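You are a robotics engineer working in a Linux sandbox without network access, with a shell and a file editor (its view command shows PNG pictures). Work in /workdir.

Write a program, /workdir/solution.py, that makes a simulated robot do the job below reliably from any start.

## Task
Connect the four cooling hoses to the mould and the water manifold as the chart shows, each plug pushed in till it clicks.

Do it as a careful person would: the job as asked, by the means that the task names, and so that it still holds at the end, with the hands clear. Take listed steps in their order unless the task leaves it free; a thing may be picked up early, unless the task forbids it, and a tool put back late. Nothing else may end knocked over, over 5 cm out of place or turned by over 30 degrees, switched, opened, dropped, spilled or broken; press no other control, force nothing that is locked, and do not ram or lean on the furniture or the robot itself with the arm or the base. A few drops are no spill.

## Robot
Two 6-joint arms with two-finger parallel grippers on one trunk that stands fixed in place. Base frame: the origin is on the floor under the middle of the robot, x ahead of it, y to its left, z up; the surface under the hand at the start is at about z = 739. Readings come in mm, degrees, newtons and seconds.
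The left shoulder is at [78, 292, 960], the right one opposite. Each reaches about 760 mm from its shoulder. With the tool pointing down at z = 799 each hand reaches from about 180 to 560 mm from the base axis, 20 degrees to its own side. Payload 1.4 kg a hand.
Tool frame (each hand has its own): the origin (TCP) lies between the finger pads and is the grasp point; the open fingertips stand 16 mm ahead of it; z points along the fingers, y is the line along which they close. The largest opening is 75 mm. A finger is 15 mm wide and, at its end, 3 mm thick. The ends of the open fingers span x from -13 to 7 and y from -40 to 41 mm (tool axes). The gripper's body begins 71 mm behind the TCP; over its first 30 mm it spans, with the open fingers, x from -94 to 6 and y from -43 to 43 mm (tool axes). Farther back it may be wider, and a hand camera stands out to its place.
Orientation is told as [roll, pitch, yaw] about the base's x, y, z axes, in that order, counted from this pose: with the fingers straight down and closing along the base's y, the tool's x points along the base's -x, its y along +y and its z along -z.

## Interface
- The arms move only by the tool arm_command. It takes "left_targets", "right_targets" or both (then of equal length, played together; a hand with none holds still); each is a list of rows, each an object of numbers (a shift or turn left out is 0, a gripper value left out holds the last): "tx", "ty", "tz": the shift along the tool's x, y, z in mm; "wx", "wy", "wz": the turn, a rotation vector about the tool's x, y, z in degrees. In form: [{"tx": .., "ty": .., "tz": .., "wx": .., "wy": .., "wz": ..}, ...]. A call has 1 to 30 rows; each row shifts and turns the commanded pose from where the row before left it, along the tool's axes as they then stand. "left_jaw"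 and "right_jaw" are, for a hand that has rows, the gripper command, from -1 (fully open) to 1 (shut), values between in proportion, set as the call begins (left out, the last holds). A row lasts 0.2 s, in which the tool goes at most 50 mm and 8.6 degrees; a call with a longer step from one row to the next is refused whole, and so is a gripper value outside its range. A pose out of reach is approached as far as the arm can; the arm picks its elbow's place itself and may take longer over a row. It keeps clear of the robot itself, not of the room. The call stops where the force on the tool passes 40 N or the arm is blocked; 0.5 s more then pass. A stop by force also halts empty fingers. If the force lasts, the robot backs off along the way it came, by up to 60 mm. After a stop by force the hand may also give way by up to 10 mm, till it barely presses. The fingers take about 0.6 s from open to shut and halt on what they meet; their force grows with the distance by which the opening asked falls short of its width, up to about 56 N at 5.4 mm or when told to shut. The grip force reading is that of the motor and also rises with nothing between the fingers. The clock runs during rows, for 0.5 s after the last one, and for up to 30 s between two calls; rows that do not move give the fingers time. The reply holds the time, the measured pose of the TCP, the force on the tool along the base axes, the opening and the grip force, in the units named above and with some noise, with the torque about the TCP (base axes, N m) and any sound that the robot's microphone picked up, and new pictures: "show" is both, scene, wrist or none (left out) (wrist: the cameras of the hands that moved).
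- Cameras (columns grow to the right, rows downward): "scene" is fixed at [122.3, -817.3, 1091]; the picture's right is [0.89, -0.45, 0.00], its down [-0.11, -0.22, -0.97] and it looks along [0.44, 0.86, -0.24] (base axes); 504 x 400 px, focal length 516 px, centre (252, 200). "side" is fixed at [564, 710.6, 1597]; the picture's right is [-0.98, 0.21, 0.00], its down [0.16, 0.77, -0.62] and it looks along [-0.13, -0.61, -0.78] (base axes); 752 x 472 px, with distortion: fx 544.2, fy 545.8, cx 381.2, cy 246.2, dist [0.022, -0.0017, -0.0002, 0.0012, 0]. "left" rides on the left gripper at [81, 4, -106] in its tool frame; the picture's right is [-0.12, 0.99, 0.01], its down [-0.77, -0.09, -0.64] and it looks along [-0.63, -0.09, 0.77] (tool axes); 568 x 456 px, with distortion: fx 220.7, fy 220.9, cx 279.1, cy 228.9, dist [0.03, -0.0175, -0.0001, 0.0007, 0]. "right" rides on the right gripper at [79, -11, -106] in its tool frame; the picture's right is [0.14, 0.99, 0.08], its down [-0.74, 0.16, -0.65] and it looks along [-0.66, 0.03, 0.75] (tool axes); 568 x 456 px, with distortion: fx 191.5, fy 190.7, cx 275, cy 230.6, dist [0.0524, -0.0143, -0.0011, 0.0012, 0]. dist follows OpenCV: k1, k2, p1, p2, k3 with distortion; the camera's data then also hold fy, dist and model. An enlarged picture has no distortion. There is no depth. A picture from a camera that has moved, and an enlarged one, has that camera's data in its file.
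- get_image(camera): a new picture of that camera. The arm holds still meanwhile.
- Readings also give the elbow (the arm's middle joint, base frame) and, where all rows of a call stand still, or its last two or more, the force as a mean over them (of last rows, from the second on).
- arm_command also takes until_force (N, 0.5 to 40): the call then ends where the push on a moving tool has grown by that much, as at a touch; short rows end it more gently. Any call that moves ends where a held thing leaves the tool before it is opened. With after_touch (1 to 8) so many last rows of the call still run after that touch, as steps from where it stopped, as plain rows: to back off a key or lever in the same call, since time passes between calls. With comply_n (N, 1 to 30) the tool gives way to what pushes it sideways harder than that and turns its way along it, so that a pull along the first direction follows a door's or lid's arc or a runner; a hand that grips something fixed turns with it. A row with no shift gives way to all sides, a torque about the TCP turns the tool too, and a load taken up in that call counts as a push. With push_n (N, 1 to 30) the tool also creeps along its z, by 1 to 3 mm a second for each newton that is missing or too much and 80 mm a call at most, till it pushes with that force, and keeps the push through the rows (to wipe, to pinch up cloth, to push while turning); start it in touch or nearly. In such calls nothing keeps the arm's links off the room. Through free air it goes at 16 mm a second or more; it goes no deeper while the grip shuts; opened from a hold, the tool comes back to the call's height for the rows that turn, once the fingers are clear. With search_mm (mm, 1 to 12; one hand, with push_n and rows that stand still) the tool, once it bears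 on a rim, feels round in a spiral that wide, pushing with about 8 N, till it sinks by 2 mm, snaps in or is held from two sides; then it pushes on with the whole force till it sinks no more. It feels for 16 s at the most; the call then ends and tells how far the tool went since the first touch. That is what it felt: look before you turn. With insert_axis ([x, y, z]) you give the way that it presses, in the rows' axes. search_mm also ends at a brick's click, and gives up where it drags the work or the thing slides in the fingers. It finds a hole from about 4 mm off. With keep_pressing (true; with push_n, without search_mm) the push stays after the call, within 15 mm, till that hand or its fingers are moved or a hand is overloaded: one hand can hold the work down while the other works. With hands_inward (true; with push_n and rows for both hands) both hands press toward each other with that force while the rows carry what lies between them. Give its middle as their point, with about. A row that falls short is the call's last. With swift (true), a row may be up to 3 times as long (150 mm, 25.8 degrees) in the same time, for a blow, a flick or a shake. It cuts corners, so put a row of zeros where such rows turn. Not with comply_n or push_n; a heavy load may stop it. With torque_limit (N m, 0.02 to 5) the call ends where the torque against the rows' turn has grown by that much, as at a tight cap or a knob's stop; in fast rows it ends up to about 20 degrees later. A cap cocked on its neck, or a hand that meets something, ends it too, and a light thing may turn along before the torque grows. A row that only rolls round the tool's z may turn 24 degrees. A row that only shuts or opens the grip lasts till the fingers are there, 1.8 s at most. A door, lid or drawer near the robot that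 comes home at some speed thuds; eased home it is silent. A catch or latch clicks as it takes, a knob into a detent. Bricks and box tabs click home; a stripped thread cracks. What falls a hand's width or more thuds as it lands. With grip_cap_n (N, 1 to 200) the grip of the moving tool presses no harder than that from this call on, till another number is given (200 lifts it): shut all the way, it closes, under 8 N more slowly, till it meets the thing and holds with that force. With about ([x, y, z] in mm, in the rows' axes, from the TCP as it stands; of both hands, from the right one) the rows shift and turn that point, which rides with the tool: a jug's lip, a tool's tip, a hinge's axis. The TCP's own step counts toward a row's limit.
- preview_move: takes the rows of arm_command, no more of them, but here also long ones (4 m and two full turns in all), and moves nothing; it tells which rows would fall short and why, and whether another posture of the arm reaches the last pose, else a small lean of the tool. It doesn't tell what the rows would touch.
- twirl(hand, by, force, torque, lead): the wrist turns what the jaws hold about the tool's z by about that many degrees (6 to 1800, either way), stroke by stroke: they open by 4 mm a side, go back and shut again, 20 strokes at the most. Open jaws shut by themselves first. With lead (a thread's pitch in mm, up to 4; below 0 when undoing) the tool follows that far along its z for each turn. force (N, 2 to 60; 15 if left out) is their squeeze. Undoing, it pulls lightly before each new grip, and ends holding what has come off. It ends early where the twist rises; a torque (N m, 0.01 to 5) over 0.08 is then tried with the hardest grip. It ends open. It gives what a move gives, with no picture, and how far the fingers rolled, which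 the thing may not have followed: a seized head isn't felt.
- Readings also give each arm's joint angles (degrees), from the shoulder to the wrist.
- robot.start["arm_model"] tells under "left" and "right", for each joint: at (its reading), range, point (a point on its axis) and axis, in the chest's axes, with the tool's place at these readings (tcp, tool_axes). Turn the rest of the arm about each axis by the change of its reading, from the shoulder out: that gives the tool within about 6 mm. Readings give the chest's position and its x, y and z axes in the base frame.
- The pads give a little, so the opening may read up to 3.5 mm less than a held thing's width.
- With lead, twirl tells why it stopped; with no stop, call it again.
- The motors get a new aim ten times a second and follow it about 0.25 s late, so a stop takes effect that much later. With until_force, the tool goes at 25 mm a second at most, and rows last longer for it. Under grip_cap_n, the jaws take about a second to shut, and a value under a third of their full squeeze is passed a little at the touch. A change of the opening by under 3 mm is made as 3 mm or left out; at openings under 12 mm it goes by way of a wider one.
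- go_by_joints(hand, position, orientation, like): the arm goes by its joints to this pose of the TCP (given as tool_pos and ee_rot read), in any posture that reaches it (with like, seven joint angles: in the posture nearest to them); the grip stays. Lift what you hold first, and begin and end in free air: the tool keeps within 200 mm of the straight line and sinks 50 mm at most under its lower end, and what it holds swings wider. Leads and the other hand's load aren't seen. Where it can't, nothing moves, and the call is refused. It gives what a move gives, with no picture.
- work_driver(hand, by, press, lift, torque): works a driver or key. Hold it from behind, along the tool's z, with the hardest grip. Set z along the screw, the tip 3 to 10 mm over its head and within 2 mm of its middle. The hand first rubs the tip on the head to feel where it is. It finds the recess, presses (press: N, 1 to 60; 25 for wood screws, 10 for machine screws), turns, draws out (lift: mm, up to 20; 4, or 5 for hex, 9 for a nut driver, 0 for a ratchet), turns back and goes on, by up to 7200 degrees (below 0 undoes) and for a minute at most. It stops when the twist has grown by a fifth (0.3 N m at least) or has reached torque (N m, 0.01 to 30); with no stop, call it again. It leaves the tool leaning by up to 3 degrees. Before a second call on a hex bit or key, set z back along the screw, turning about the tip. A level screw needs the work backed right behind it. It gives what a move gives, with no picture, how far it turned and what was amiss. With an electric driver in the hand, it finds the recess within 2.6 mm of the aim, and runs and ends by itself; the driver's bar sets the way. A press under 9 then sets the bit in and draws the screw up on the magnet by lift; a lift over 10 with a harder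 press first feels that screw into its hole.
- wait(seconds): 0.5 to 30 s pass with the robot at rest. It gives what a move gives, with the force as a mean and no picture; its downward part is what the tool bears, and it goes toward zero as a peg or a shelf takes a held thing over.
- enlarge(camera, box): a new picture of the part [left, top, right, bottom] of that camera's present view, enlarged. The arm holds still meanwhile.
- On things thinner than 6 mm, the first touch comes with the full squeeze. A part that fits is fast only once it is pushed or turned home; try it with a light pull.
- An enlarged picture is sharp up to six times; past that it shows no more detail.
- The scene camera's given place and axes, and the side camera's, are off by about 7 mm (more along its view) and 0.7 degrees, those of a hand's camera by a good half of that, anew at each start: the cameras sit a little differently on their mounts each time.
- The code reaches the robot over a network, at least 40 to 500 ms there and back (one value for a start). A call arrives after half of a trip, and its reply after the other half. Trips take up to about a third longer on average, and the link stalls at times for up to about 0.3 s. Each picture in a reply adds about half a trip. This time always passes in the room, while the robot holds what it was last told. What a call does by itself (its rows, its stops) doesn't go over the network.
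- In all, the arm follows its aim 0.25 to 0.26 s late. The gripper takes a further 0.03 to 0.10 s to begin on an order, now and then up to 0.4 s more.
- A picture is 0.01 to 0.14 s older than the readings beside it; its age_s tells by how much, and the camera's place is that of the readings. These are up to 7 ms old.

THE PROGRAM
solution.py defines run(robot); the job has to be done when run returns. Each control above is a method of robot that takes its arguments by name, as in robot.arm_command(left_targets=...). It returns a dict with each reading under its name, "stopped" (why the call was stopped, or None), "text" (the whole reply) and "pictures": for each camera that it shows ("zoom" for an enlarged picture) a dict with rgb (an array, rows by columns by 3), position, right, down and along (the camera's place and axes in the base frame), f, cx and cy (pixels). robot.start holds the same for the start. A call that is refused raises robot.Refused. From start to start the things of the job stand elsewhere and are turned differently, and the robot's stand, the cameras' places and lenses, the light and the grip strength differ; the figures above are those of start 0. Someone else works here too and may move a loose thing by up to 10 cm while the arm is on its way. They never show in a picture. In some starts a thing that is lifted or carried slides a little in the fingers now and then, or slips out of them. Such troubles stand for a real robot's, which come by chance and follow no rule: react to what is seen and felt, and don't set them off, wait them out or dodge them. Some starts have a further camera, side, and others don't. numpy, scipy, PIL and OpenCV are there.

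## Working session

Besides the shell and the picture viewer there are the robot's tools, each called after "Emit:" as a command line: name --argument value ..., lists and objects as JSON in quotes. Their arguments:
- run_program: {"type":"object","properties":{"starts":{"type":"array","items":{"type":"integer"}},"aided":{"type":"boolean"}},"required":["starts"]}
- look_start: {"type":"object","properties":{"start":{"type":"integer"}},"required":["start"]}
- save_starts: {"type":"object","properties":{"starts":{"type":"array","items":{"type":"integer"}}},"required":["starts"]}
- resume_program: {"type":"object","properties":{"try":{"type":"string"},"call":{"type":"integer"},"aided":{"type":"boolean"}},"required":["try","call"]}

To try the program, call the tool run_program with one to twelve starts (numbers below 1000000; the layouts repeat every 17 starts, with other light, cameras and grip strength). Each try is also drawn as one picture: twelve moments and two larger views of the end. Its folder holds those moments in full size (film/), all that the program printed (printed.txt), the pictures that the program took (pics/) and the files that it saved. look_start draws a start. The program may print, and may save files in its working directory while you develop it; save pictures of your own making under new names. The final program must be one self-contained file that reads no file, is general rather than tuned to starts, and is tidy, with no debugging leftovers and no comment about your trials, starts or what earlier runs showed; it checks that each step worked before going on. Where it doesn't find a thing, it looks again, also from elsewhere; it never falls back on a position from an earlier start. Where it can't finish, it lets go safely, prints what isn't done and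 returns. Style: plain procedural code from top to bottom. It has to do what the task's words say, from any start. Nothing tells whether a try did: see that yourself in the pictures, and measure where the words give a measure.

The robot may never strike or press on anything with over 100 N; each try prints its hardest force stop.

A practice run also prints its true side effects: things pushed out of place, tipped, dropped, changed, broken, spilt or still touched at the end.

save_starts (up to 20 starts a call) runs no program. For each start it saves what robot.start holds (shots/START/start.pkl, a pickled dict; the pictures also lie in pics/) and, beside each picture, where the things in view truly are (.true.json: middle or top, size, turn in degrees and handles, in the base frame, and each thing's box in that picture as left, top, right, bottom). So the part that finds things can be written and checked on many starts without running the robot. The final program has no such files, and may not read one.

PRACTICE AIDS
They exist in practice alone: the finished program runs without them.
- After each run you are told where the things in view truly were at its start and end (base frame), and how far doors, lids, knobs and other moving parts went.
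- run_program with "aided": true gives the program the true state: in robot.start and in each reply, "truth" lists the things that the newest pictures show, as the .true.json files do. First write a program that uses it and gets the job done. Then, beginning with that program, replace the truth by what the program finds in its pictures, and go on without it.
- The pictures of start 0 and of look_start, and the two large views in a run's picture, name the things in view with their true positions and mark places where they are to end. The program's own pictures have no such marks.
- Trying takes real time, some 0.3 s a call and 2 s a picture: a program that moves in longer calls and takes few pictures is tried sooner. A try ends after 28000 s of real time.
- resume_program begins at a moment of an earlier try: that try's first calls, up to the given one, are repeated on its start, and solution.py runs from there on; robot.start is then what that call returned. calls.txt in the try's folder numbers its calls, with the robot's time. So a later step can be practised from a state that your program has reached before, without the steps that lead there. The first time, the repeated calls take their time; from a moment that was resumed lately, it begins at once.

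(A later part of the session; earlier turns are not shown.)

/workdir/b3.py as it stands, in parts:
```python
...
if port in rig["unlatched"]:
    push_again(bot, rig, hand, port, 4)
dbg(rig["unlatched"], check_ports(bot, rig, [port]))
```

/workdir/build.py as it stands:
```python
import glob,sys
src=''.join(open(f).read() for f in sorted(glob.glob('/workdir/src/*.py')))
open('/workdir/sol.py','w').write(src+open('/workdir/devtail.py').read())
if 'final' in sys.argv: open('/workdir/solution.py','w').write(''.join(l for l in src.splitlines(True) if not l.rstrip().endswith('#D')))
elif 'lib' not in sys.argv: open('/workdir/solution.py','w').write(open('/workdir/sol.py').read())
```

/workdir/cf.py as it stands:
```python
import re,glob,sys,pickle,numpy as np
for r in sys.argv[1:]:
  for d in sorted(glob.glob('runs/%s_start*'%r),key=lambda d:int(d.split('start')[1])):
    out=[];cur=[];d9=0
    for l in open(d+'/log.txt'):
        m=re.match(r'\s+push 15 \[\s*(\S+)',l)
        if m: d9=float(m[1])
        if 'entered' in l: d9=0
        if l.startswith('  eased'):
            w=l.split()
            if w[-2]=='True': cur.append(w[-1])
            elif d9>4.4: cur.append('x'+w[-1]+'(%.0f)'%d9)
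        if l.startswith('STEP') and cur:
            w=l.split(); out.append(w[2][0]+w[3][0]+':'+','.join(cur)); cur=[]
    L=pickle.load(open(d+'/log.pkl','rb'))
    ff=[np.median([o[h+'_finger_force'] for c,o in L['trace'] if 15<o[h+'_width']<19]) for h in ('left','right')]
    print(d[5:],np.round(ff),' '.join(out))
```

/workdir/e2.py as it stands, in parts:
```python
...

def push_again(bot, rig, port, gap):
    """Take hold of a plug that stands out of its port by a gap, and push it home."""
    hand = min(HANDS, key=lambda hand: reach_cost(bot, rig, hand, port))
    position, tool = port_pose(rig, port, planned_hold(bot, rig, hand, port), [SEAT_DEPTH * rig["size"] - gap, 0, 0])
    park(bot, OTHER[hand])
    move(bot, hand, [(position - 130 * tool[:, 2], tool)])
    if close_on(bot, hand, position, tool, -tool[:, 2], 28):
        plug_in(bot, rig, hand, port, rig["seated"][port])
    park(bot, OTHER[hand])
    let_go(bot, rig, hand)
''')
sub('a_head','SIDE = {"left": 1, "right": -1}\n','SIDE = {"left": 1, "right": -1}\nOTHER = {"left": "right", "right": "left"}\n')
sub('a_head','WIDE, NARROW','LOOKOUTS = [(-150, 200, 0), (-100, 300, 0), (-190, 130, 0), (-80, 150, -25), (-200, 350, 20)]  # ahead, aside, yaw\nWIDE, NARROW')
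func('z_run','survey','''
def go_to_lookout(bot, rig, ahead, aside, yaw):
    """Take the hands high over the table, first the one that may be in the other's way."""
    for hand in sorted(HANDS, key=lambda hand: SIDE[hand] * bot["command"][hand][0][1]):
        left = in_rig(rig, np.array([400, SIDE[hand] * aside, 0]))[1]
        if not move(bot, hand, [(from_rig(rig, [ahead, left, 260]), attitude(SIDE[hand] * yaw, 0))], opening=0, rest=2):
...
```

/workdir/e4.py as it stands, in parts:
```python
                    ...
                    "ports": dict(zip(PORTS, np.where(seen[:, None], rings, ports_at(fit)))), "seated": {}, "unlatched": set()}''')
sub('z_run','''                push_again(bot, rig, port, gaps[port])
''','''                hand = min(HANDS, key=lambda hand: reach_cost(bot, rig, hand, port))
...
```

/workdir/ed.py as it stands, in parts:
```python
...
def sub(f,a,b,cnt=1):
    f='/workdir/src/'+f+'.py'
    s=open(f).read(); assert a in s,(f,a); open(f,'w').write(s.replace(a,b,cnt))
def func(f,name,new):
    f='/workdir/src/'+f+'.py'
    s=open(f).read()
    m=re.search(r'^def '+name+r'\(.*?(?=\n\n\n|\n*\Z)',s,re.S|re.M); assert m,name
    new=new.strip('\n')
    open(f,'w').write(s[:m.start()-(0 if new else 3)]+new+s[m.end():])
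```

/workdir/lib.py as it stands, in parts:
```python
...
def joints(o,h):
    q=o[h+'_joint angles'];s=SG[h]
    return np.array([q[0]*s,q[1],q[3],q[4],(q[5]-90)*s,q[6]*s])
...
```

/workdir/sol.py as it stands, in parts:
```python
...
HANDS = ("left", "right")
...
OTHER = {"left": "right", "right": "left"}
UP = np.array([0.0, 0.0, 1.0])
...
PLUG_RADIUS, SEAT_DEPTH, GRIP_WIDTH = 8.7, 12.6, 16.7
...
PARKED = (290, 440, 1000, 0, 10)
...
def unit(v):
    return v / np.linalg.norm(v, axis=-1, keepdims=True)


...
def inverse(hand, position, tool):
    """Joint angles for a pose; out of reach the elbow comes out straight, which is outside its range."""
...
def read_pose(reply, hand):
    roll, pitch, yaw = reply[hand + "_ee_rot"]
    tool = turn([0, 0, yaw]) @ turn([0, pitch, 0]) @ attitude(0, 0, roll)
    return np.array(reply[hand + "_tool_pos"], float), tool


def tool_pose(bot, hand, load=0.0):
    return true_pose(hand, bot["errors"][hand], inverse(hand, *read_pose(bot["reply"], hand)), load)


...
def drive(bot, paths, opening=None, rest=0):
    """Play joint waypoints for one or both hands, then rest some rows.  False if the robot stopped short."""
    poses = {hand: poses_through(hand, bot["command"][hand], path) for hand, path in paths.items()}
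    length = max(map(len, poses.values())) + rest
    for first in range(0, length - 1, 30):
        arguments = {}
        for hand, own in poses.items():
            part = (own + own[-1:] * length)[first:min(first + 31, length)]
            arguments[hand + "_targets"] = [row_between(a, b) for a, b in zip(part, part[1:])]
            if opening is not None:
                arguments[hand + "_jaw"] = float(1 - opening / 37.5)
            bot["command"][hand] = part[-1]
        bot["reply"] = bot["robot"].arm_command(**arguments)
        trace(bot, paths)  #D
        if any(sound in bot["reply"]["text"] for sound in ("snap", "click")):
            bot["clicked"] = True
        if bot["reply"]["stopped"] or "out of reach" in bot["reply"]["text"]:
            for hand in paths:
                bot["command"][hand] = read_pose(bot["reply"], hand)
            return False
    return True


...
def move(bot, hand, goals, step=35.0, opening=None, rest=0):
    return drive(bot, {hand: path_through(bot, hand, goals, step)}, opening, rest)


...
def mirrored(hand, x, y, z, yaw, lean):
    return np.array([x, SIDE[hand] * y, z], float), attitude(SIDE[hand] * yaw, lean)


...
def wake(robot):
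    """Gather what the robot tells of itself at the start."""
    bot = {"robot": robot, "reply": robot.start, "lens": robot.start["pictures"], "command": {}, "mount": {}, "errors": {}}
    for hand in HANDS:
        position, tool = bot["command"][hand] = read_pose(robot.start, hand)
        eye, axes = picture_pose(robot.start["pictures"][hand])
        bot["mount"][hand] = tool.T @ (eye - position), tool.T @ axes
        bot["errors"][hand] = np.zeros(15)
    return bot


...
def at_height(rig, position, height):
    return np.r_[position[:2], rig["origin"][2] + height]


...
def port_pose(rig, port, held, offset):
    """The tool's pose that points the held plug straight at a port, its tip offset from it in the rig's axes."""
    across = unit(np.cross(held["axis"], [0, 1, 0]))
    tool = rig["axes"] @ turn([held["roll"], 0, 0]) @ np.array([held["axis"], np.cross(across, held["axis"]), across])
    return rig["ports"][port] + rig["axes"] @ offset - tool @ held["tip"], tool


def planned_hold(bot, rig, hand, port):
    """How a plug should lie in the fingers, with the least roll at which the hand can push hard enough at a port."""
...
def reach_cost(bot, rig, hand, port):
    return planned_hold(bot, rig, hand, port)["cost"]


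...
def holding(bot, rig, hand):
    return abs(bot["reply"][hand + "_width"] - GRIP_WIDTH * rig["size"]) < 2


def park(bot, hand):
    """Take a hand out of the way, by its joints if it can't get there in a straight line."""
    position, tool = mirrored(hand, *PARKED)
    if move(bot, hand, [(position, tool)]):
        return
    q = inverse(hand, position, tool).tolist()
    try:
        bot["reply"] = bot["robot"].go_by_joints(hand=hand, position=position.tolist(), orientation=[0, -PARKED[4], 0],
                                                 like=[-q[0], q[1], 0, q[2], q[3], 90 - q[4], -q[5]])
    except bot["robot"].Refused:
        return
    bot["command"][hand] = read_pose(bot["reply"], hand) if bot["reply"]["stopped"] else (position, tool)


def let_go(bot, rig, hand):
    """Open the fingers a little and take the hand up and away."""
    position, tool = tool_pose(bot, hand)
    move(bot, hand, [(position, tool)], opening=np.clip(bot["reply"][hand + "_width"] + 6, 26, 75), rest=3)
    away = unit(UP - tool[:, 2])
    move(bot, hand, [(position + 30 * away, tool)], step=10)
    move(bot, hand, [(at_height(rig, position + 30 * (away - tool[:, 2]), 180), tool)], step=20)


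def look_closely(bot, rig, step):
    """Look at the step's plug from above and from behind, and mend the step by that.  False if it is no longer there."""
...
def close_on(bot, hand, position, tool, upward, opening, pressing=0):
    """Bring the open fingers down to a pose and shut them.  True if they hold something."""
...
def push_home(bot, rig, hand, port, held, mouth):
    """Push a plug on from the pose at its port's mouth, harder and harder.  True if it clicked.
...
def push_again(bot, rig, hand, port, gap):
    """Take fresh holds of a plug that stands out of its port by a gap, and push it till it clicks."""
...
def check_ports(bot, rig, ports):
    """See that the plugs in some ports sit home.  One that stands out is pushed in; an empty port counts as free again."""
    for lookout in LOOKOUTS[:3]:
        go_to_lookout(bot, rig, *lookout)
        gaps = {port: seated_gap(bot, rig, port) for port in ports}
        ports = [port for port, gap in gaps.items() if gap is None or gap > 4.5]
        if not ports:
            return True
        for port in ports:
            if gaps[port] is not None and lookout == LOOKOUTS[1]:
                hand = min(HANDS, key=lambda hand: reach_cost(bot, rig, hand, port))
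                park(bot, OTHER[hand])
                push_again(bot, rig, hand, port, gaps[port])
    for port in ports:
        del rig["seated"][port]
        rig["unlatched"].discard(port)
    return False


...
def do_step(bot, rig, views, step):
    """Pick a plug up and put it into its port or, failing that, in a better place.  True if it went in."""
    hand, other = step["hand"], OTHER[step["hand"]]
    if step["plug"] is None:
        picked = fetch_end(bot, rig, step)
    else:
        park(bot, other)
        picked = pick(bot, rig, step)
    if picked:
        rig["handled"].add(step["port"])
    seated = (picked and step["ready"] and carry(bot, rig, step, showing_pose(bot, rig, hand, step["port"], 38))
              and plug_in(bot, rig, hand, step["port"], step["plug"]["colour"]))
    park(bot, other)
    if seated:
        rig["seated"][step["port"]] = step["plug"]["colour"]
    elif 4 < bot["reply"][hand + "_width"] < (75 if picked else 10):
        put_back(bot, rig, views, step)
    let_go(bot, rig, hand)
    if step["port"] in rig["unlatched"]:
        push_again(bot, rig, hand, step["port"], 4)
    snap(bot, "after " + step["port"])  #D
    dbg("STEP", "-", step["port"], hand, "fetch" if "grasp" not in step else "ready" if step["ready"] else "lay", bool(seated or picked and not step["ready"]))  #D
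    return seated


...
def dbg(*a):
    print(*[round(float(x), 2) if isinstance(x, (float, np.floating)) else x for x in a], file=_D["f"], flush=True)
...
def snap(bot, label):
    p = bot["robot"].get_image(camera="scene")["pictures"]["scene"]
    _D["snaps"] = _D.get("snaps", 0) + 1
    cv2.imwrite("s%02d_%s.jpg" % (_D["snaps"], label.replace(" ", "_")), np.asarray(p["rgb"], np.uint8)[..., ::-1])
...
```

```bash
cd /workdir && cp -r src old/src028 && cat ed.py && cat > e29.py <<'EOF'
from ed import *
sub('b_kin','''            for hand in paths:
                bot["command"][hand] = read_pose(bot["reply"], hand)
            return False''','''            for hand in paths:
                bot["command"][hand] = read_pose(bot["reply"], hand)
                bot["stopped"].add(hand)
            return False''')
sub('b_kin','''    bot = {"robot": robot, "reply": robot.start, "lens": robot.start["pictures"], "command": {}, "mount": {}, "errors": {}}
''','''    bot = {"robot": robot, "reply": robot.start, "lens": robot.start["pictures"],
           "command": {}, "mount": {}, "errors": {}, "stopped": set(), "clicked": False}
''')
func('g_act','park','''def park(bot, hand):
    """Take a hand out of the way.  After a stop its commanded pose is only roughly known, so it is set anew by the joints."""
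    position, tool = mirrored(hand, *PARKED)
    move(bot, hand, [(position, tool)])
    if hand not in bot["stopped"]:
        return
    q = inverse(hand, position, tool).tolist()
    try:
        bot["reply"] = bot["robot"].go_by_joints(hand=hand, position=position.tolist(), orientation=[0, -PARKED[4], 0],
                                                 like=[-q[0], q[1], 0, q[2], q[3], 90 - q[4], -q[5]])
    except bot["robot"].Refused:
        dbg("  go_by_joints REFUSED")  #D
        return
    dbg("  by joints", hand, bot["reply"]["stopped"], read_pose(bot["reply"], hand)[0] - position)  #D
    if bot["reply"]["stopped"]:
        bot["command"][hand] = read_pose(bot["reply"], hand)
    else:
        bot["command"][hand] = position, tool
        bot["stopped"].remove(hand)
''')
sub('g_act','''    move(bot, hand, [(at_height(rig, position + 30 * (away - tool[:, 2]), 180), tool)], step=20)
''','''    move(bot, hand, [(at_height(rig, position + 30 * (away - tool[:, 2]), 180), tool)], step=20)
    if hand in bot["stopped"]:
        park(bot, hand)
''')
func('g_act','push_again','''def push_again(bot, rig, port, gap):
    """Take fresh holds of a plug that stands out of its port by a gap, with either hand in turn, till it clicks."""
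    holds, depth = {hand: planned_hold(bot, rig, hand, port) for hand in HANDS}, SEAT_DEPTH * rig["size"] - gap
    able = sorted((hand for hand in HANDS if holds[hand]["cost"] < np.inf), key=lambda hand: holds[hand]["cost"])
    for hand in itertools.islice(itertools.cycle(able), 5):
        position, tool = port_pose(rig, port, holds[hand], [depth, 0, 0])
        park(bot, OTHER[hand])
        move(bot, hand, [(at_height(rig, position - 45 * tool[:, 2], 180), tool)])
        clicked = False
        if close_on(bot, hand, position, tool, unit(UP - tool[:, 2]), 27) and holding(bot, rig, hand):
            here, axes = tool_pose(bot, hand)
            mouth = here - depth * rig["axes"][:, 0]
            clicked = push_home(bot, rig, hand, port, {"tip": axes.T @ (rig["ports"][port] - mouth)}, (mouth, axes))
        let_go(bot, rig, hand)
        if clicked:
            rig["unlatched"].discard(port)
            return
''')
sub('z_run','''                hand = min(HANDS, key=lambda hand: reach_cost(bot, rig, hand, port))
                park(bot, OTHER[hand])
                push_again(bot, rig, hand, port, gaps[port])''','''                push_again(bot, rig, port, gaps[port])''')
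sub('z_run','push_again(bot, rig, hand, step["port"], 4)','push_again(bot, rig, step["port"], 4)')
EOF
python3 e29.py; cat res.py b3.py; grep -n "" runs/028_start27/calls.txt | sed -n '280,290p' | cut -c1-200
```

```text
import re
def sub(f,a,b,cnt=1):
    f='/workdir/src/'+f+'.py'
    s=open(f).read(); assert a in s,(f,a); open(f,'w').write(s.replace(a,b,cnt))
def func(f,name,new):
    f='/workdir/src/'+f+'.py'
    s=open(f).read()
    m=re.search(r'^def '+name+r'\(.*?(?=\n\n\n|\n*\Z)',s,re.S|re.M); assert m,name
    new=new.strip('\n')
    open(f,'w').write(s[:m.start()-(0 if new else 3)]+new+s[m.end():])
# usage: python3 res.py 014_start0 "{'2':'yellow'}" body.py   -> solution.py that resumes with that try's calibration
import sys,pickle,base64,subprocess,numpy as np
subprocess.run(['python3','build.py'])
L=pickle.load(open(f'runs/{sys.argv[1]}/log.pkl','rb'))
st={k:v for k,v in L['start'].items() if k not in('pictures','truth')}
st['pictures']={h:dict({k:v for k,v in L['start']['pictures'][h].items() if k!='rgb'},shape=L['start']['pictures'][h]['rgb'].shape) for h in('left','right')}
blob=base64.b64encode(pickle.dumps((st,L['notes']['errors'],dict(L["notes"]["rig"],seated={},unlatched=set(),handled=set())))).decode()
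body=''.join('    '+l for l in open(sys.argv[3])) if len(sys.argv)>3 else '    connect_hoses(bot, rig, circuit)\n'
open('solution.py','a').write(f'''
import base64 as _b64, types as _ty
def _run(robot):
    st, errors, rig = _pk.loads(_b64.b64decode({blob!r}))
    for p in st["pictures"].values(): p["rgb"] = np.zeros(p["shape"], np.uint8)
    bot = wake(_ty.SimpleNamespace(start=st))
    bot.update(robot=robot, reply=robot.start, errors=errors)
    note("errors", errors); note("rig", rig); _D["start"] = st
    zero = [dict(tx=0.0)]
    bot["reply"] = robot.arm_command(left_targets=zero, right_targets=zero)
    for hand in HANDS: bot["command"][hand] = _CMD[hand]
    rig["seated"] = {sys.argv[2]}
    circuit = {{"green": ["5", "3"], "yellow": ["2", "6"], "red": ["4", "RETURN"], "blue": ["1", "FLOW"]}}
{body}
''')
# commanded poses at the call
import os
call=int(os.environ['CALL']); t=None
for l in open(f'runs/{sys.argv[1]}/calls.txt'):
    pass
lines=open(f'runs/{sys.argv[1]}/calls.txt').read().split('\n')
import re
n=sum(1 for l in lines if re.match(r'\s*(\d+)',l) and int(re.match(r'\s*(\d+)',l)[1])<=call and 'arm_command' in l)
cmd={}
for c,o in L['trace'][:n]: cmd.update(c)
print('time at that call',L['trace'][n-1][1]['time_s'])
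open('solution.py','a').write('_CMD = _pk.loads(_b64.b64decode(%r))\n'%base64.b64encode(pickle.dumps(cmd)).decode())
hand, port = "right", "5"
full = PUSHES[:]
del PUSHES[5:]
ok = plug_in(bot, rig, hand, port, "green")
PUSHES[:] = full
dbg("plug_in", ok, rig["unlatched"])
park(bot, "left")
rig["seated"][port] = "green"
let_go(bot, rig, hand)
if port in rig["unlatched"]:
    push_again(bot, rig, hand, port, 4)
dbg(rig["unlatched"], check_ports(bot, rig, [port]))
280:280 453.5 s arm_command
281:281 455.7 s arm_command
282:282 456.9 s arm_command
283:283 459.0 s arm_command
284:284 461.7 s arm_command
285:285 463.1 s arm_command
286:286 464.4 s arm_command
287:287 466.3 s arm_command
288:288 467.5 s arm_command
289:289 469.2 s arm_command
290:290 470.0 s arm_command
```

```bash
cd /workdir && cat > b4.py <<'EOF'
hand, port = "right", "5"
bot["stopped"].add(hand); rig["unlatched"].add(port)
park(bot, "left")
rig["seated"][port] = "green"
let_go(bot, rig, hand)
push_again(bot, rig, port, 4)
snap(bot, "end")
dbg(rig["unlatched"], check_ports(bot, rig, [port]))
EOF
CALL=283 python3 res.py 028_start27 "{'2':'yellow','6':'yellow'}" b4.py
```

```text
time at that call 459.0
```

Emit:
resume_program --try "028_start27" --call 283 --aided true

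```text
start 27: the program ran to its end; ended at 522 s after 37 calls; force stops 1, the hardest at 40 N; side effects: none; picture: runs/029_start27/film.png
truly, at the start (base frame, mm): blue hose middle [362.0, 219.0, 746.0]; blue hose plug middle [363.0, 504.0, 751.0], turned -2.0 degrees; blue hose plug middle [360.0, -67.0, 751.0], turned -2.0 degrees; red hose middle [434.0, 91.0, 746.0]; red hose plug middle [449.0, 364.0, 751.0], turned -13.0 degrees; red hose plug middle [492.0, -172.0, 751.0], turned -159.0 degrees; yellow hose middle [509.0, 267.0, 748.0]; yellow hose plug middle [525.0, 419.0, 751.0], turned 176.0 degrees; yellow hose plug middle [486.0, 116.0, 751.0], turned -10.0 degrees; green hose middle [548.0, -159.0, 748.0]; green hose plug middle [518.0, -22.0, 751.0], turned -171.0 degrees; green hose plug middle [619.0, -276.0, 751.0], turned 39.0 degrees
truly, at the end (base frame, mm): blue hose middle [410.0, 143.0, 750.0]; blue hose plug middle [369.0, 425.0, 751.0], turned -172.0 degrees; blue hose plug middle [443.0, -141.0, 752.0], turned -51.0 degrees; red hose middle [434.0, 91.0, 746.0]; red hose plug middle [449.0, 364.0, 751.0], turned -14.0 degrees; red hose plug middle [492.0, -172.0, 751.0], turned -157.0 degrees; yellow hose middle [449.0, 147.0, 784.0]; yellow hose plug middle [531.0, 88.0, 781.0], turned 86.0 degrees; yellow hose plug middle [522.0, 214.0, 821.0], turned 98.0 degrees; green hose middle [388.0, 158.0, 762.0]; green hose plug middle [269.0, 159.0, 691.0], turned 3.0 degrees; green hose plug middle [524.0, 171.0, 782.0], turned -76.0 degrees
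```

```bash
cd /workdir && cat runs/029_start27/log.txt | cut -c1-160; python3 build.py
```

```text
  by joints right None [-1.2 -0.9 -0.3]
   creep 47.0 [-1.7 -1.   5.6]
   creep 38.0 [-1.2  0.3  6.8]
   creep 30.0 [-1.4 -0.2  2.1]
   creep 23.0 [-1.   1.2  0.5]
   creep 22.7 [-0.7  0.7 -0.6]
  shut 0 [-0.2  0.8 -0.3] [-0.5 -0.1 -1.2] 17.5
  entered [ 8.5 -1.2  1.2]
  push 3 [9.1 0.9 0.9] 4.11
  push 6 [9.4 1.5 1.1] 3.43
  push 9 [9.2 2.1 0.6] 7.64
  push 12 [9.1 2.5 0.4] 10.34
  push 15 [ 9.2  2.8 -0.1] 14.02
  push 18 [ 9.   3.4 -0.1] 14.15
  push 20 [ 9.2  3.6 -0.4] 17.48
  push 21 [ 9.7  3.8 -0.4] 18.14
   !! t 508.4 call 28 ['heard: snap']
  push 21 [10.6  4.  -0.4] 16.12
  eased [11.4  0.8  1.4] True 21
  seated 5 [(0.6, -0.0), (0.76, 1.2)]
set() True
real time 530.96 cpu 0.93 calls 37
```

```bash
cd /workdir && python3 cf.py 028; python3 cf.py 027; python3 cf.py 021
```

```text
028_start21 [55. 55.] 2l:18 6l:18 3r:18 5r:20 Fr:20 Rr:18 4r:20 1l:18
028_start23 [50. 50.] 2l:18 6l:20 3r:18 5r:18 Fr:18 Rr:18 4r:15 1r:20
028_start25 [60. 60.] 2l:18 6l:18 5l:20 3l:20 Fl:18 Rl:18 4l:20 1l:18
028_start26 [51. 51.] 2l:18 6l:18 3r:20 5r:20 Fr:18 Rr:18 4l:x23(10),20 1l:18
028_start27 [55. 55.] 2l:18 6l:18 5r:x23(10) 3l:20 Fl:18 Rr:21 4l:20 1l:18
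028_start32 [53. 53.] 2l:20 6l:18 3l:18 5r:18 Fr:18 Rl:18 4l:18 1l:18
028_start34 [56. 56.] 2l:18 6l:18 3r:18 5r:20 Fl:18 Rl:18 4l:18 1l:20
028_start36 [59. 59.] 2l:18 6l:18 3r:18 5r:18 Fl:18 Rl:23 4l:18 1l:20
028_start37 [53. 53.] 2l:20 6l:18 3r:20 5r:18 Fl:18 Rl:18 4l:18 1l:20
028_start39 [55. 55.] 2l:20 6l:18 3r:21 5r:20 Fr:18 Rr:20 4r:18 1l:18
028_start41 [50. 50.] 2l:18 6l:18 3r:18 5r:18 Fr:18 Rr:18 4r:x23(16),20 1l:20
028_start45 [59. 59.] 2l:18 6l:20 5l:18 3l:18 Fl:18 Rr:20 4l:18 1l:18
027_start21 [55. 55.] 2l:18 6l:18 3r:18 5r:20 Fr:20
027_start22 [55. 55.] 2l:18 6l:20 3r:18 5r:x23(8),21 Fl:15 Rr:20 4r:18 1l:20
027_start23 [50. 50.] 2l:18 6l:18 3r:18 5r:15
027_start24 [50. 50.] 2l:20 6l:18 3r:18 5r:20 Fr:18 Rr:20 4l:20 1l:18
027_start25 [60. 60.] 2l:18 6l:18 5l:18 3l:20 Fl:18 Rl:18 4l:20
027_start26 [51. 51.] 2l:18 6l:18 3r:21 5r:20 Fr:15
027_start27 [55. 55.] 2l:18 6l:18 5r:x18(9),21 3l:20 Fl:20 Rr:20 4l:20
027_start29 [50. 50.] 2l:20 6l:18 3r:18 5r:18 Fr:18 Rr:18 4l:18 1l:20
027_start30 [50. 50.] 2l:18 6l:18 3r:18 5r:20 Fl:15 Rr:18 4l:20 1l:20
027_start32 [53. 53.] 2l:20 6l:20 3l:18
027_start33 [54. 54.] 2l:20 6l:20 3r:18 5r:18 Fr:18 Rr:18 4l:18 1l:20
027_start35 [60. 60.] 2l:18 6l:18 3r:18 5r:23 Fl:18 Rr:18 4l:20 1l:18
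021_start0 [56. 56.] 2l:18 6l:18 3r:21 5r:21 Fl:21 Rr:21 4l:21 1l:21
021_start2 [59. 59.] 2l:21 6l:21 3r:18 5r:18 Fl:21 Rl:21 4l:24 1l:24
021_start4 [55. 55.] 2l:18 6l:21 3r:18 5r:21 Fr:21 Rr:21 4l:24 1l:21
021_start5 [55. 55.] 2l:21 6l:21 3r:21 5r:21 Fr:21 Rr:18 4r:21 1l:21
021_start6 [50. 50.] 6r:18 2r:21 3r:21 5r:30 Fr:x24(7) Rr:21 4r:18 1r:18
021_start9 [51. 51.] 2l:21 6l:21 3r:18 5r:x24(9) Fr:18 Rr:21 4l:21 1r:21
021_start10 [55. 55.] 2l:21 6l:18 5l:21 3l:21 Fl:18 Rr:21 4l:21 1l:21
021_start12 [50. 50.] 2l:21 6l:18 3r:18 5r:21 Fr:21 Rr:21 4l:21 1l:21
021_start14 [58. 58.] 2l:18 6l:21 3r:18 5r:18 Fl:21 Rr:18 4l:21 1l:21
021_start16 [54. 54.] 2l:21 6l:21 3r:24 5r:24 Fr:21 4l:18 Rr:21 1l:21
021_start20 [53. 53.] 2l:21 6l:21 3r:21 5r:18 Fl:21 Rl:24 4l:21 1l:24
021_start28 [59. 59.] 2l:18 6l:24 5l:21 3l:21 Fl:24 Rr:18 4l:18 1l:21
```

```bash
cd /workdir && cat src/c_cal.py src/d_rig.py
```

```text
# ---------------------------------------------------------------- measuring the arms' errors

def features(views):
    """Rays, descriptors and angular sizes of the features in pictures taken from one place."""
    sift = cv2.SIFT_create(1500, contrastThreshold=0.015, enable_precise_upscale=True)
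    rays, marks, sizes = [np.zeros((0, 3))], [np.zeros((0, 128), np.float32)], []
    for view in views:
        points, found = sift.detectAndCompute(cv2.cvtColor(view["rgb"], cv2.COLOR_RGB2GRAY), None)
        if points:
            rays.append(bearings(view, [point.pt for point in points]))
            marks.append(unit(np.sqrt(found) + 1e-6))
            sizes += [max(point.size, 2) / view["f"] for point in points]
    return np.vstack(rays), np.vstack(marks), np.array(sizes)


def shared_features(first, second, expected_turn):
    """Rows of (ray, ray, size) for the features of the room that show from two places."""
    likeness = first[1] @ second[1].T
    if min(likeness.shape) < 25:
        return np.zeros((0, 7))
    mate = likeness.argmax(axis=1)
    best = likeness.max(axis=1)
    pairs = np.c_[first[0], second[0][mate], np.hypot(first[2], second[2][mate])]
    moved = np.linalg.norm(pairs[:, :3] - pairs[:, 3:6], axis=1) > 0.03
    pairs = pairs[(best > 0.93) & (best >= likeness.max(axis=0)[mate]) & moved & (pairs[:, 6] < 0.04)]
    if len(pairs) < 20:
        return pairs[:0]
    essential, fits = cv2.findEssentialMat(pairs[:, :2] / pairs[:, 2:3], pairs[:, 3:5] / pairs[:, 5:6], np.eye(3),
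                                           cv2.USAC_MAGSAC, 0.999, 0.004)
    if essential is None or fits is None or fits.sum() < 20:
        return pairs[:0]
    agreement = max(np.trace(found.T @ expected_turn) for found in cv2.decomposeEssentialMat(essential[:3])[:2])
    return pairs[fits[:, 0] > 0] if agreement > 1 + 2 * np.cos(np.radians(16)) else pairs[:0]


def fingertip_ray(views):
    """The ray to the end of the shut fingers, which stay dark in one place of all pictures, or None."""
    greys = [cv2.cvtColor(view["rgb"], cv2.COLOR_RGB2GRAY) for view in views]
    position, tool = views[0]["tool"]
    tip = position + tool @ FINGERTIP
    outward = unit(np.cross(tool[:, 1], tip - views[0]["eye"]))
    across, along = np.meshgrid(np.arange(-20, 20, 0.1), np.arange(-22, 22, 0.1))
    pixels = project(views[0], tip + across[..., None] * tool[:, 1] + along[..., None] * outward)
    patch = sample(np.percentile(greys, 70, axis=0).astype(np.float32), pixels)
    labels, count = ndimage.label(patch < (np.percentile(patch[:40], 5) + np.percentile(patch, 70)) / 2)
    for label in range(1, count + 1):
        rows, columns = np.nonzero(labels == label)
        end = rows > rows.max() - 40
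        if rows.min() < 5 and 1200 < end.sum() < 3600:
            return bearings(views[0], pixels[rows.max(), int(round(columns[end].mean()))])[0]
    return None


def slopes(function, x, step=0.01):
    base = function(x)
    return np.array([(function(x + step * change) - base) / step for change in np.eye(len(x))]).T


def calibrate(bot, stations, tips):
    """Find the errors of both arms so that rays to the same feature meet and the fingertips show where they are.

    stations: lists of pictures, one list for each place of a camera.  tips: fingertip rays by hand.
    Returns the typical miss of two rays, in units of what the pictures can resolve.
    """
    found = [features(views) for views in stations]
    views = [views[0] for views in stations]
    links = [np.zeros((0, 9))]
    for i, j in itertools.combinations(range(len(views)), 2):
        pairs = shared_features(found[i], found[j], views[j]["axes"].T @ views[i]["axes"])
        links.append(np.c_[pairs, np.tile([i, j], (len(pairs), 1))])
    links = np.vstack(links)
    note("links", links)  #D
    return solve_errors(bot, views, links, tips)


def solve_errors(bot, views, links, tips):
    ends, count = links[:, 7:].astype(int), len(views)
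    own = {hand: np.arange(15) + 15 * HANDS.index(hand) for hand in HANDS}
    spread = np.r_[np.tile(ERROR_SPREAD, 2), np.tile(JOINT_NOISE, count)]
    x = np.zeros(len(spread))

    def camera(view, values):
        pose = true_pose(view["hand"], values[:15], view["q"] + values[15:])
        return camera_pose(bot["mount"][view["hand"]], values[:15], *pose)

    def camera_change(view, values, axes):
        eye, changed = camera(view, values)
        return np.r_[eye, np.radians(turn_vector(changed @ axes.T))]

    def tip_miss(hand, errors):
        eye, axes = camera_pose(bot["mount"][hand], errors, np.zeros(3), np.eye(3))
        return np.cross(FINGERTIP - eye, axes @ tips[hand]) / 0.25

    for tolerance in (40, 20, 10, 5, 3, 2, 1, 1, 1, 1, 1):
        eyes, turns, chain = np.zeros((count, 3)), np.zeros((count, 3, 3)), np.zeros((6 * count, len(x)))
        for i, view in enumerate(views):
            used = np.r_[own[view["hand"]], 30 + 6 * i + np.arange(6)]
            eyes[i], turns[i] = camera(view, x[used])
            chain[6 * i:6 * i + 6, used] = slopes(lambda values: camera_change(view, values, turns[i]), x[used])
        a = np.einsum("nij,nj->ni", turns[ends[:, 0]], links[:, :3])
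        b = np.einsum("nij,nj->ni", turns[ends[:, 1]], links[:, 3:6])
        base = eyes[ends[:, 1]] - eyes[ends[:, 0]]
        base_a, base_b, normal = np.cross(base, a), np.cross(base, b), np.cross(a, b)
        scale = 0.06 * links[:, 6] * np.sqrt(np.sum(base_a ** 2 + base_b ** 2, axis=1))
        miss = np.sum(base * normal, axis=1) / scale
        weight = 0.7 / tolerance / (1 + (miss / tolerance) ** 2)
        values = np.c_[-normal, np.cross(base_b, a), normal, np.cross(b, base_a)] * (weight / scale)[:, None]
        columns = 6 * np.repeat(ends, 6, axis=1) + np.arange(12) % 6
        rates = sparse.csr_matrix((values.ravel(), columns.ravel(), 12 * np.arange(len(links) + 1)),
                                  shape=(len(links), 6 * count))
        curvature = chain.T @ (rates.T @ rates).toarray() @ chain + np.diag(spread ** -2.0)
        gradient = chain.T @ (rates.T @ (weight * miss)) + x / spread ** 2
        for hand in tips:
            rates = slopes(lambda errors: tip_miss(hand, errors), x[own[hand]])
            curvature[np.ix_(own[hand], own[hand])] += rates.T @ rates
            gradient[own[hand]] += rates.T @ tip_miss(hand, x[own[hand]])
        x -= np.linalg.solve(curvature, gradient)
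    bot["errors"] = {hand: x[own[hand]] for hand in HANDS}
    note("cal", (x, np.sqrt(np.diag(np.linalg.inv(curvature)))))  #D
    return np.median(np.abs(miss)) if len(links) > 1000 else np.inf


# ---------------------------------------------------------------- the mould, the manifold and the chart

def brassiness(rgb):
    red, green, blue = np.moveaxis(rgb.astype(np.float32), -1, 0)
    return (np.minimum(red, green) - blue) / (green + blue + 20)


def ring_pixels(view):
    """Middles of the brass rings in a picture."""
    brass, found = cv2.GaussianBlur(brassiness(view["rgb"]), (0, 0), 0.7), []
    for level in (0.2, 0.15, 0.25, 0.1):
        outlines, family = cv2.findContours((brass > level).astype(np.uint8), cv2.RETR_CCOMP, cv2.CHAIN_APPROX_NONE)
        for i, outline in enumerate(outlines):
            if family[0, i, 3] < 0 or cv2.contourArea(outline) < 6:
                continue
            hole, whole = cv2.moments(outline), cv2.moments(outlines[family[0, i, 3]])
            inner, outer = (np.array([m["m10"], m["m01"]]) / m["m00"] for m in (hole, whole))
            if (1.5 < whole["m00"] / hole["m00"] < 5 and np.linalg.norm(inner - outer) < 0.1 * whole["m00"] ** 0.5
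                    and all(np.linalg.norm(inner - other) > 4 for other in found)):
                found.append((inner + outer) / 2)
    return found


def meeting_point(eyes, rays):
    across = np.eye(3) - rays[:, :, None] * rays[:, None, :]
    return np.linalg.solve(across.sum(axis=0), np.einsum("nij,nj->i", across, eyes))


def ring_points(views):
    """Places at which three or more rays to brass rings meet."""
    lines = np.array([[view["eye"], ray] for view in views
                      for ray in bearings(view, ring_pixels(view)) @ view["axes"].T]).reshape(-1, 2, 3)
    eyes, rays, bundles, points = lines[:, 0], lines[:, 1], [], []
    for i in range(len(lines)):
        normals = np.cross(rays[i], rays[:i])
        sines = np.linalg.norm(normals, axis=1)
        for j in np.flatnonzero((sines > 0.2) & (np.abs(np.sum(normals * (eyes[:i] - eyes[i]), axis=1)) < sines)):
            point = meeting_point(eyes[[i, j]], rays[[i, j]])
            if 350 < point[0] < 800 and 740 < point[2] < 860:
                bundles.append(np.linalg.norm(np.cross(point - eyes, rays), axis=1) < 2.5)
    while bundles and max(map(np.sum, bundles)) >= 3:
        best = max(bundles, key=np.sum)
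        if np.ptp(rays[best], axis=0).max() > 0.1:
            points.append(meeting_point(eyes[best], rays[best]))
        bundles = [bundle & ~best for bundle in bundles]
    return np.array(points)


def find_rig(views):
    """Fit the pattern of the ports to the rings seen, or None.  The rig's x points into the mould's face."""
    points = ring_points(views)
    pattern = np.array([[0, left, up] for left, up in PORTS.values()], float)
    manifold = np.outer(np.arange(8) >= 6, [0, MANIFOLD, 0])
    for (first, second), start in itertools.product(itertools.permutations(points, 2), (0, 1)):
        size, yaw = np.linalg.norm(first - second) / 160, heading(first - second) - 90
        shape = size * pattern + manifold
        gaps = np.linalg.norm((first + (shape - shape[start]) @ turn([0, 0, yaw]).T)[:, None] - points, axis=2)
        seen = gaps.min(axis=1) < 8
        if 0.85 < size < 1.15 and abs(yaw) < 45 and seen.sum() >= 6:
            rings = points[gaps.argmin(axis=1)]

            def ports_at(fit):
                return fit[:3] + (fit[4] * pattern + manifold) @ turn([0, 0, fit[3]]).T

            fit = least_squares(lambda fit: (ports_at(fit) - rings)[seen].ravel(), np.r_[first, yaw, size]).x
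            return {"origin": fit[:3], "yaw": fit[3], "axes": turn([0, 0, fit[3]]), "size": fit[4],
                    "ports": dict(zip(PORTS, np.where(seen[:, None], rings, ports_at(fit)))),
                    "seated": {}, "unlatched": set(), "handled": set()}
    return None


def chart_map(view):
    """The homography from the chart's drawing to the picture, found from its eight brown dots, or None."""
    brass = cv2.GaussianBlur(brassiness(view["rgb"]), (0, 0), 1.0)
    for width, level in itertools.product((7, 5, 3), (0.22, 0.16, 0.29, 0.36)):
        blobs = cv2.morphologyEx((brass > level).astype(np.uint8), cv2.MORPH_OPEN, np.ones((width, width), np.uint8))
        _, _, boxes, middles = cv2.connectedComponentsWithStats(blobs)
        dots = middles[(boxes[:, 2:4].max(axis=1) < 45) & (boxes[:, 4] > 0.55 * boxes[:, 2] * boxes[:, 3])][:30]
        for corners in itertools.permutations(dots, 3):
            guess = cv2.getAffineTransform(CHART_DOTS[[0, 3, 4]], np.float32(corners))
            scale = np.sqrt(max(np.linalg.det(guess[:, :2]), 0))
            gaps = np.linalg.norm(cv2.transform(CHART_DOTS[:, None], guess) - dots, axis=2)
            if gaps[:6].min(axis=1).max() >= 25 * scale or len(set(gaps[:6].argmin(axis=1))) < 6:
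                continue
            mapping = cv2.findHomography(CHART_DOTS[:6], dots[gaps[:6].argmin(axis=1)])[0]
            if mapping is None:
                continue
            gaps = np.linalg.norm(cv2.perspectiveTransform(CHART_DOTS[:, None], mapping) - dots, axis=2)
            if gaps.min(axis=1).max() < 35 * scale and len(set(gaps.argmin(axis=1))) == 8:
                back, fits = cv2.findHomography(dots[gaps.argmin(axis=1)], CHART_DOTS, cv2.RANSAC, 6.0)
                if back is not None and fits.all():
                    return np.linalg.pinv(back)
    return None


def read_chart(view):
    """The two ports for each hose, by the colour of the line that leaves each dot.  None if unreadable."""
    mapping = chart_map(view)
    if mapping is None:
        return None
    angles = np.radians(np.arange(0, 360, 5))
    spokes = np.arange(15, 20)[:, None, None] * np.c_[np.cos(angles), np.sin(angles)]
    rings = np.array([sample(view["rgb"], cv2.perspectiveTransform(dot + spokes, mapping)).mean(axis=0)
                      for dot in CHART_DOTS])
    rings = np.float32(rings / np.median(rings[:6], axis=(0, 1)))
    circuit = {colour: [] for colour in HUES}
    for port, ring, hues in zip(PORTS, rings, cv2.cvtColor(rings, cv2.COLOR_RGB2HSV)[..., 0]):
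        hue = hues[np.ptp(ring, axis=1).argmax()]
        circuit[min(HUES, key=lambda colour: abs(wrap(hue - HUES[colour][0])))].append(port)
    return circuit if all(len(ports) == 2 for ports in circuit.values()) else None


def in_rig(rig, points):
    return (points - rig["origin"]) @ rig["axes"]


def from_rig(rig, points):
    return rig["origin"] + np.asarray(points, float) @ rig["axes"].T


def at_height(rig, position, height):
    return np.r_[position[:2], rig["origin"][2] + height]


def anchor_at(rig, port):
    """Where the hose leaves the plug that sits in a port."""
    return rig["ports"][port] - 44 * rig["axes"][:, 0]


def is_short(rig, ends):
    """Whether the hose between two ports is one of the short ones, which loop back into the mould."""
    return np.linalg.norm(rig["ports"][ends[0]] - rig["ports"][ends[1]]) < 230


def box_gap(points, low, high):
    """Distance of each point from a box; below zero inside."""
    outside = np.maximum(low - points, points - high)
    return np.linalg.norm(np.maximum(outside, 0), axis=-1) + np.minimum(outside.max(axis=-1), 0)


def clearance(rig, points):
    """Distance of each point from the mould, the manifold and the plugs in them."""
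    local = in_rig(rig, points)
    gaps = [box_gap(local - [0, left, 0], *rig["size"] * np.array(corners)) for left, *corners in BLOCKS]
    for port in rig["seated"]:
        offset = local - in_rig(rig, rig["ports"][port])
        gaps.append(np.linalg.norm(offset - np.clip(offset, [-38, 0, 0], 0), axis=-1) - PLUG_RADIUS)
    return np.min(gaps, axis=0)


def hose_gap(rig, points):
    """About how far the nearest of some points is from the hoses that stand out of the ports or loop between them."""
    share, curves = np.linspace(0, 1, 24)[:, None], []
    bulge = 4 * share * (1 - share) * (rig["axes"] @ [-97, 0, -12])
    for port, colour in rig["seated"].items():
        mate = next(mate for mate in rig["seated"] if rig["seated"][mate] == colour and is_short(rig, (port, mate)))
        curves.append(anchor_at(rig, port) + (3 - 2 * share) * share ** 2 * (rig["ports"][mate] - rig["ports"][port]) + bulge)
    return cdist(points, np.reshape(curves, (-1, 3))).min(initial=np.inf) - 10


def on_bench(rig, points, margin):
    """Whether points lie over the free part of the table, by a margin inside its edges."""
    inside = box_gap(in_rig(rig, points)[..., :2], BENCH[0][:2], BENCH[1][:2]) < -margin
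    return inside & (clearance(rig, points) > max(margin, 1))


def align_to_port(rig, view, port):
    """Shift a view's camera and tool by what it misses the port's brass ring.  False if that doesn't show clearly."""
    left, up = np.meshgrid(np.arange(-90, 91) / 5, np.arange(-90, 91) / 5)
    offsets = np.dstack([0 * left, left, up]) @ rig["axes"].T
    patch = sample(np.clip(brassiness(view["rgb"]), 0, 0.3), project(view, rig["ports"][port] + offsets))
    ring = np.float32(np.clip(2.2 - np.abs(np.hypot(left, up) / rig["size"] - 7.5), 0, 1)[35:-35, 35:-35])
    _, score, _, (column, row) = cv2.minMaxLoc(cv2.matchTemplate(patch, ring, cv2.TM_CCOEFF_NORMED))
    dbg("  port", view["n"], score, offsets[row + 55, column + 55] @ rig["axes"])  #D
    miss = offsets[row + 55, column + 55] * (score > 0.5)
    view.update(eye=view["eye"] - miss, tool=(view["tool"][0] - miss, view["tool"][1]))
    return score > 0.5
```

```bash
cd /workdir && cat src/e_plug.py
```

```text
# ---------------------------------------------------------------- seeing the hoses and plugs

def colour_maps(view):
    """How much of each hose colour each pixel has.  Brass counts as yellow."""
    if "maps" not in view:
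        rgb = cv2.GaussianBlur(view["rgb"].astype(np.float32), (0, 0), 0.7) + 4
        pixels = rgb[::4, ::4].reshape(-1, 3)
        grey = pixels[(np.ptp(pixels, axis=1) < 0.27 * pixels.max(axis=1)) & (pixels.min(axis=1) > 55)]
        cast = np.median(grey / grey.mean(axis=1, keepdims=True), axis=0) if len(grey) > 200 else np.float32(1)
        hue, saturation, _ = cv2.split(cv2.cvtColor(rgb / cast, cv2.COLOR_RGB2HSV))
        strength = np.clip((saturation - 0.2) / 0.3, 0, 1)
        view["maps"] = {colour: strength * (np.abs(wrap(hue - middle)) < width) for colour, (middle, width) in HUES.items()}
    return view["maps"]


def any_colour(view):
    return sum(colour_maps(view).values())


def outline(view, tips, axes, size):
    """Points on the outlines of plugs as a camera sees them, and the outward directions there."""
    tips, axes = np.reshape(tips, (-1, 1, 3)), np.reshape(axes, (-1, 1, 3))
    middles = tips - size * OUTLINE[:, :1] * axes
    sight = unit(middles - view["eye"])
    side = unit(np.cross(axes, sight))
    along, round_rim = np.cross(sight, side), np.cross(axes, side)
    tilt = np.sum(along * round_rim, axis=-1, keepdims=True)
    cosine, sine = np.cos(np.radians(OUTLINE[:, 2:])), np.sin(np.radians(OUTLINE[:, 2:]))
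    points = middles + size * OUTLINE[:, 1:2] * (cosine * side + sine * np.sign(tilt) * round_rim)
    return points, unit(cosine * (np.abs(tilt) + 1e-6) * side + sine * along)


def shades(view, colour, points):
    """How much the points near outlines show of what belongs there: the hose's colour or brass."""
    maps, pixels = colour_maps(view), project(view, points)
    return np.where(ON_SLEEVE, sample(maps[colour], pixels), sample(maps["yellow"], pixels))


def contrast(view, colour, tips, axes, size, band=1.5):
    """For each outline point, from -1 to 1, how well the picture bears out a plug's edge there."""
    points, outward = outline(view, tips, axes, size)
    return shades(view, colour, points - band * outward) - shades(view, colour, points + band * outward)


def find_edges(view, plug, size, reach):
    """The edges within reach of a plug's outline, as normals of planes through the camera, scaled by their trust."""
    points, outward = outline(view, plug["tip"], plug["axis"], size)
    steps = np.arange(-reach - 1, reach + 1.01, 0.2)[:, None]
    profile = shades(view, plug["colour"], points + steps[..., None] * outward)
    drop = np.maximum(profile[:-10] - profile[10:], 0)
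    middle = steps[5:-5]
    peak = middle[(drop * (1 - 0.3 * np.abs(middle) / reach)).argmax(axis=0), 0]
    near = drop ** 2 * (np.abs(middle - peak) < 1.5) + 1e-9
    edges = points[0] + outward[0] * ((near * middle).sum(axis=0) / near.sum(axis=0))[:, None]
    sight = unit(edges - view["eye"])
    normals = unit(outward[0] - sight * np.sum(sight * outward[0], axis=1, keepdims=True))
    return normals * np.clip(2.5 * drop.max(axis=0) - 0.6, 0, 1)[:, None] * view.get("trusted", 1)


def fit_plug(views, plug, size, expectation):
    """Move a plug till its outline lies on the edges in the pictures.  expectation gives further residuals."""
    def posed(x):
        return dict(plug, tip=x[:3], axis=unit(x[3:6]))

    def misses(x, planes):
        gaps = [np.sum((outline(view, x[:3], unit(x[3:6]), size)[0][0] - view["eye"]) * normals, axis=1)
                + blur * np.linalg.norm(normals, axis=1) for view, normals, blur in zip(views, planes, x[6:])]
        return np.r_[np.tanh(np.concatenate(gaps) / (0.5 * reach)), np.linalg.norm(x[3:6]) - 30, x[6:] / 0.3,
                     expectation(posed(x))]

    x = np.r_[plug["tip"], 30 * plug["axis"], np.zeros(len(views))]
    for reach in (5, 4, 3, 2, 2):
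        planes = [find_edges(view, posed(x), size, reach) for view in views]
        x = least_squares(misses, x, args=(planes,), method="lm", max_nfev=25).x
    scores = [contrast(view, plug["colour"], x[:3], unit(x[3:6]), size).mean() for view in views]
    return dict(posed(x), scores=scores)


def on_table(rig, view, pixels, height):
    rays = bearings(view, pixels) @ view["axes"].T
    return view["eye"] + rays * (rig["origin"][2] + height - view["eye"][2]) / np.minimum(rays[:, 2:], -0.01)


def lying(rig):
    """The expectation for a loose plug: most likely flat on the table."""
    def expectation(plug):
        height = middle_of(plug)[2] - rig["origin"][2] - PLUG_RADIUS * rig["size"]
        return [np.arcsinh(height / 2), min(height + 2, 0), plug["axis"][2] / 0.15]
    return expectation


def middle_of(plug):
    return plug["tip"] - 27 * plug["axis"]


def near_to(guess):
    """The expectation for a plug in the air: about where it was seen before."""
    return lambda plug: np.r_[(middle_of(plug) - middle_of(guess)) / 6, (plug["axis"] - guess["axis"]) / 0.06]


def brass_patches(view):
    """How many pixels each pixel lies inside a patch of brass, and the pixels at which that is greatest."""
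    brass = colour_maps(view)["yellow"]
    patches = ndimage.binary_fill_holes(brass > 0.3) & (cv2.blur(brass, (9, 9)) > 0.1)
    thickness = cv2.distanceTransform(patches.astype(np.uint8), cv2.DIST_L2, 5)
    return thickness, np.argwhere((thickness > 2) & (thickness == ndimage.maximum_filter(thickness, 5)))[:, ::-1]


def loose_plugs(rig, view):
    """The plugs that lie loose in a picture: thick brass patches that have a plug's outline."""
    thickness, pixels = brass_patches(view)
    spots = on_table(rig, view, pixels, PLUG_RADIUS)
    radii = thickness[pixels[:, 1], pixels[:, 0]] * ((spots - view["eye"]) @ view["axes"][:, 2]) / view["f"]
    turns = [(turn([0, 0, yaw]), [ahead, aside, 0]) for yaw in range(0, 360, 8)
             for ahead in range(18, 37, 3) for aside in (-3, 0, 3)]
    shifts, axes = np.array([[frame @ shift, frame[:, 0]] for frame, shift in turns]).transpose(1, 0, 2)
    tried, plugs = [], []
    for i in np.argsort(-radii):
        spot = spots[i]
        sight = np.linspace(spot, view["eye"], 80)
        if (radii[i] < 6 or any(np.linalg.norm(spot - other) < 12 for other in tried) or not on_bench(rig, spot, 0)
                or clearance(rig, sight).min() < 1):
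            continue
        tried.append(spot)
        scores = np.array([contrast(view, colour, spot + shifts, axes, rig["size"], 2.2).mean(axis=1) for colour in HUES])
        colour, best = np.unravel_index(scores.argmax(), scores.shape)
        opposite = np.where(axes @ axes[best] < 0, scores[colour], -1).argmax()
        fits = [fit_plug([view], {"colour": list(HUES)[colour], "tip": spot + shifts[k], "axis": axes[k]},
                         rig["size"], lying(rig)) for k in (best, opposite) if scores[colour, k] > 0.3]
        plugs += [dict(plug, view=view) for plug in fits if plug["scores"][0] > (0.6 if plug["colour"] == "yellow" else 0.47)]
    return distinct(plugs)


def barrels_in_air(views, around):
    """Places near a point at which two pictures both show a brass patch as thick as a plug."""
    (first, pixels), (second, _) = map(brass_patches, views)
    for ray in bearings(views[0], pixels) @ views[0]["axes"].T:
        spots = views[0]["eye"] + np.arange(100, 500, 2)[:, None] * ray
        radii = np.array([sample(thickness, project(view, spots[None]))[0] * ((spots - view["eye"]) @ view["axes"][:, 2])
                          / view["f"] for view, thickness in zip(views, (first, second))])
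        near = np.linalg.norm(spots - around, axis=1) < 110
        radii = radii.mean(axis=0) * (near & (radii.min(axis=0) > 4) & (radii.max(axis=0) < 13))
        if radii.max() > 5.5:
            yield spots[radii.argmax()]


def plug_in_air(rig, views, colour, expected):
    """The plug of a colour that some pictures show in the air, roughly where it is expected, or None."""
    axes = np.array([axes_along(expected["axis"]) @ plug_axes(yaw, pitch)[:, 0]
                     for pitch in range(-70, 71, 10) for yaw in range(-80, 81, 10)] * 4)
    shifts = axes * np.repeat([20, 25, 30, 35], len(axes) // 4)[:, None]
    tried, plugs = [], []
    for pair in itertools.combinations(views, 2):
        for spot in barrels_in_air(pair, middle_of(expected)):
            if any(np.linalg.norm(spot - other) < 7 for other in tried):
                continue
            tried.append(spot)
            scores = np.mean([contrast(view, colour, spot + shifts, axes, rig["size"], 3) for view in views], axis=(0, 2))
            guess = {"colour": colour, "tip": spot + shifts[scores.argmax()], "axis": axes[scores.argmax()]}
            if scores.max() > 0.25:
                plugs.append(fit_plug(views, guess, rig["size"], near_to(guess)))
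    return max((plug for plug in plugs if np.mean(plug["scores"]) > 0.45), key=lambda plug: sum(plug["scores"]), default=None)


def trace_hose(rig, views, port):
    """Points 8 mm apart along the hose that leaves a port, as far as both pictures show it."""
    line, direction, seen, glimpsed = [anchor_at(rig, port)], -rig["axes"][:, 0], 0, 0
    maps = [cv2.GaussianBlur(colour_maps(view)[rig["seated"][port]], (0, 0), 3.5 * view["f"] / np.linalg.norm(view["eye"] - line[0]))
            for view in views]
    steps = np.mgrid[8:9, -7:7:29j, -7:7:29j].reshape(3, -1).T
    while len(line) < min(glimpsed + 6, 28):
        ahead = line[-1] + 8 * unit(steps) @ axes_along(direction).T
        shown = np.array([sample(blurred, project(view, ahead[None]))[0] for blurred, view in zip(maps, views)])
        best = np.argmax(shown.sum(axis=0) + 0.4 * unit(steps)[:, 0])
        direction = unit(12 * direction + ahead[best] - line[-1])
        line.append(ahead[best])
        seen = len(line) if shown[:, best].min() > 0.3 else seen
        glimpsed = len(line) if shown[:, best].max() > 0.3 else glimpsed
    return np.array(line[:seen])


def distinct(plugs):
    """The best of each group of sightings of one plug."""
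    kept = []
    for plug in sorted(plugs, key=lambda plug: -plug["scores"][0]):
        if all(np.linalg.norm((middle_of(plug) - middle_of(other))[:2]) > (30 if plug["colour"] == other["colour"] else 14)
               for other in kept):
            kept.append(plug)
    return kept
```

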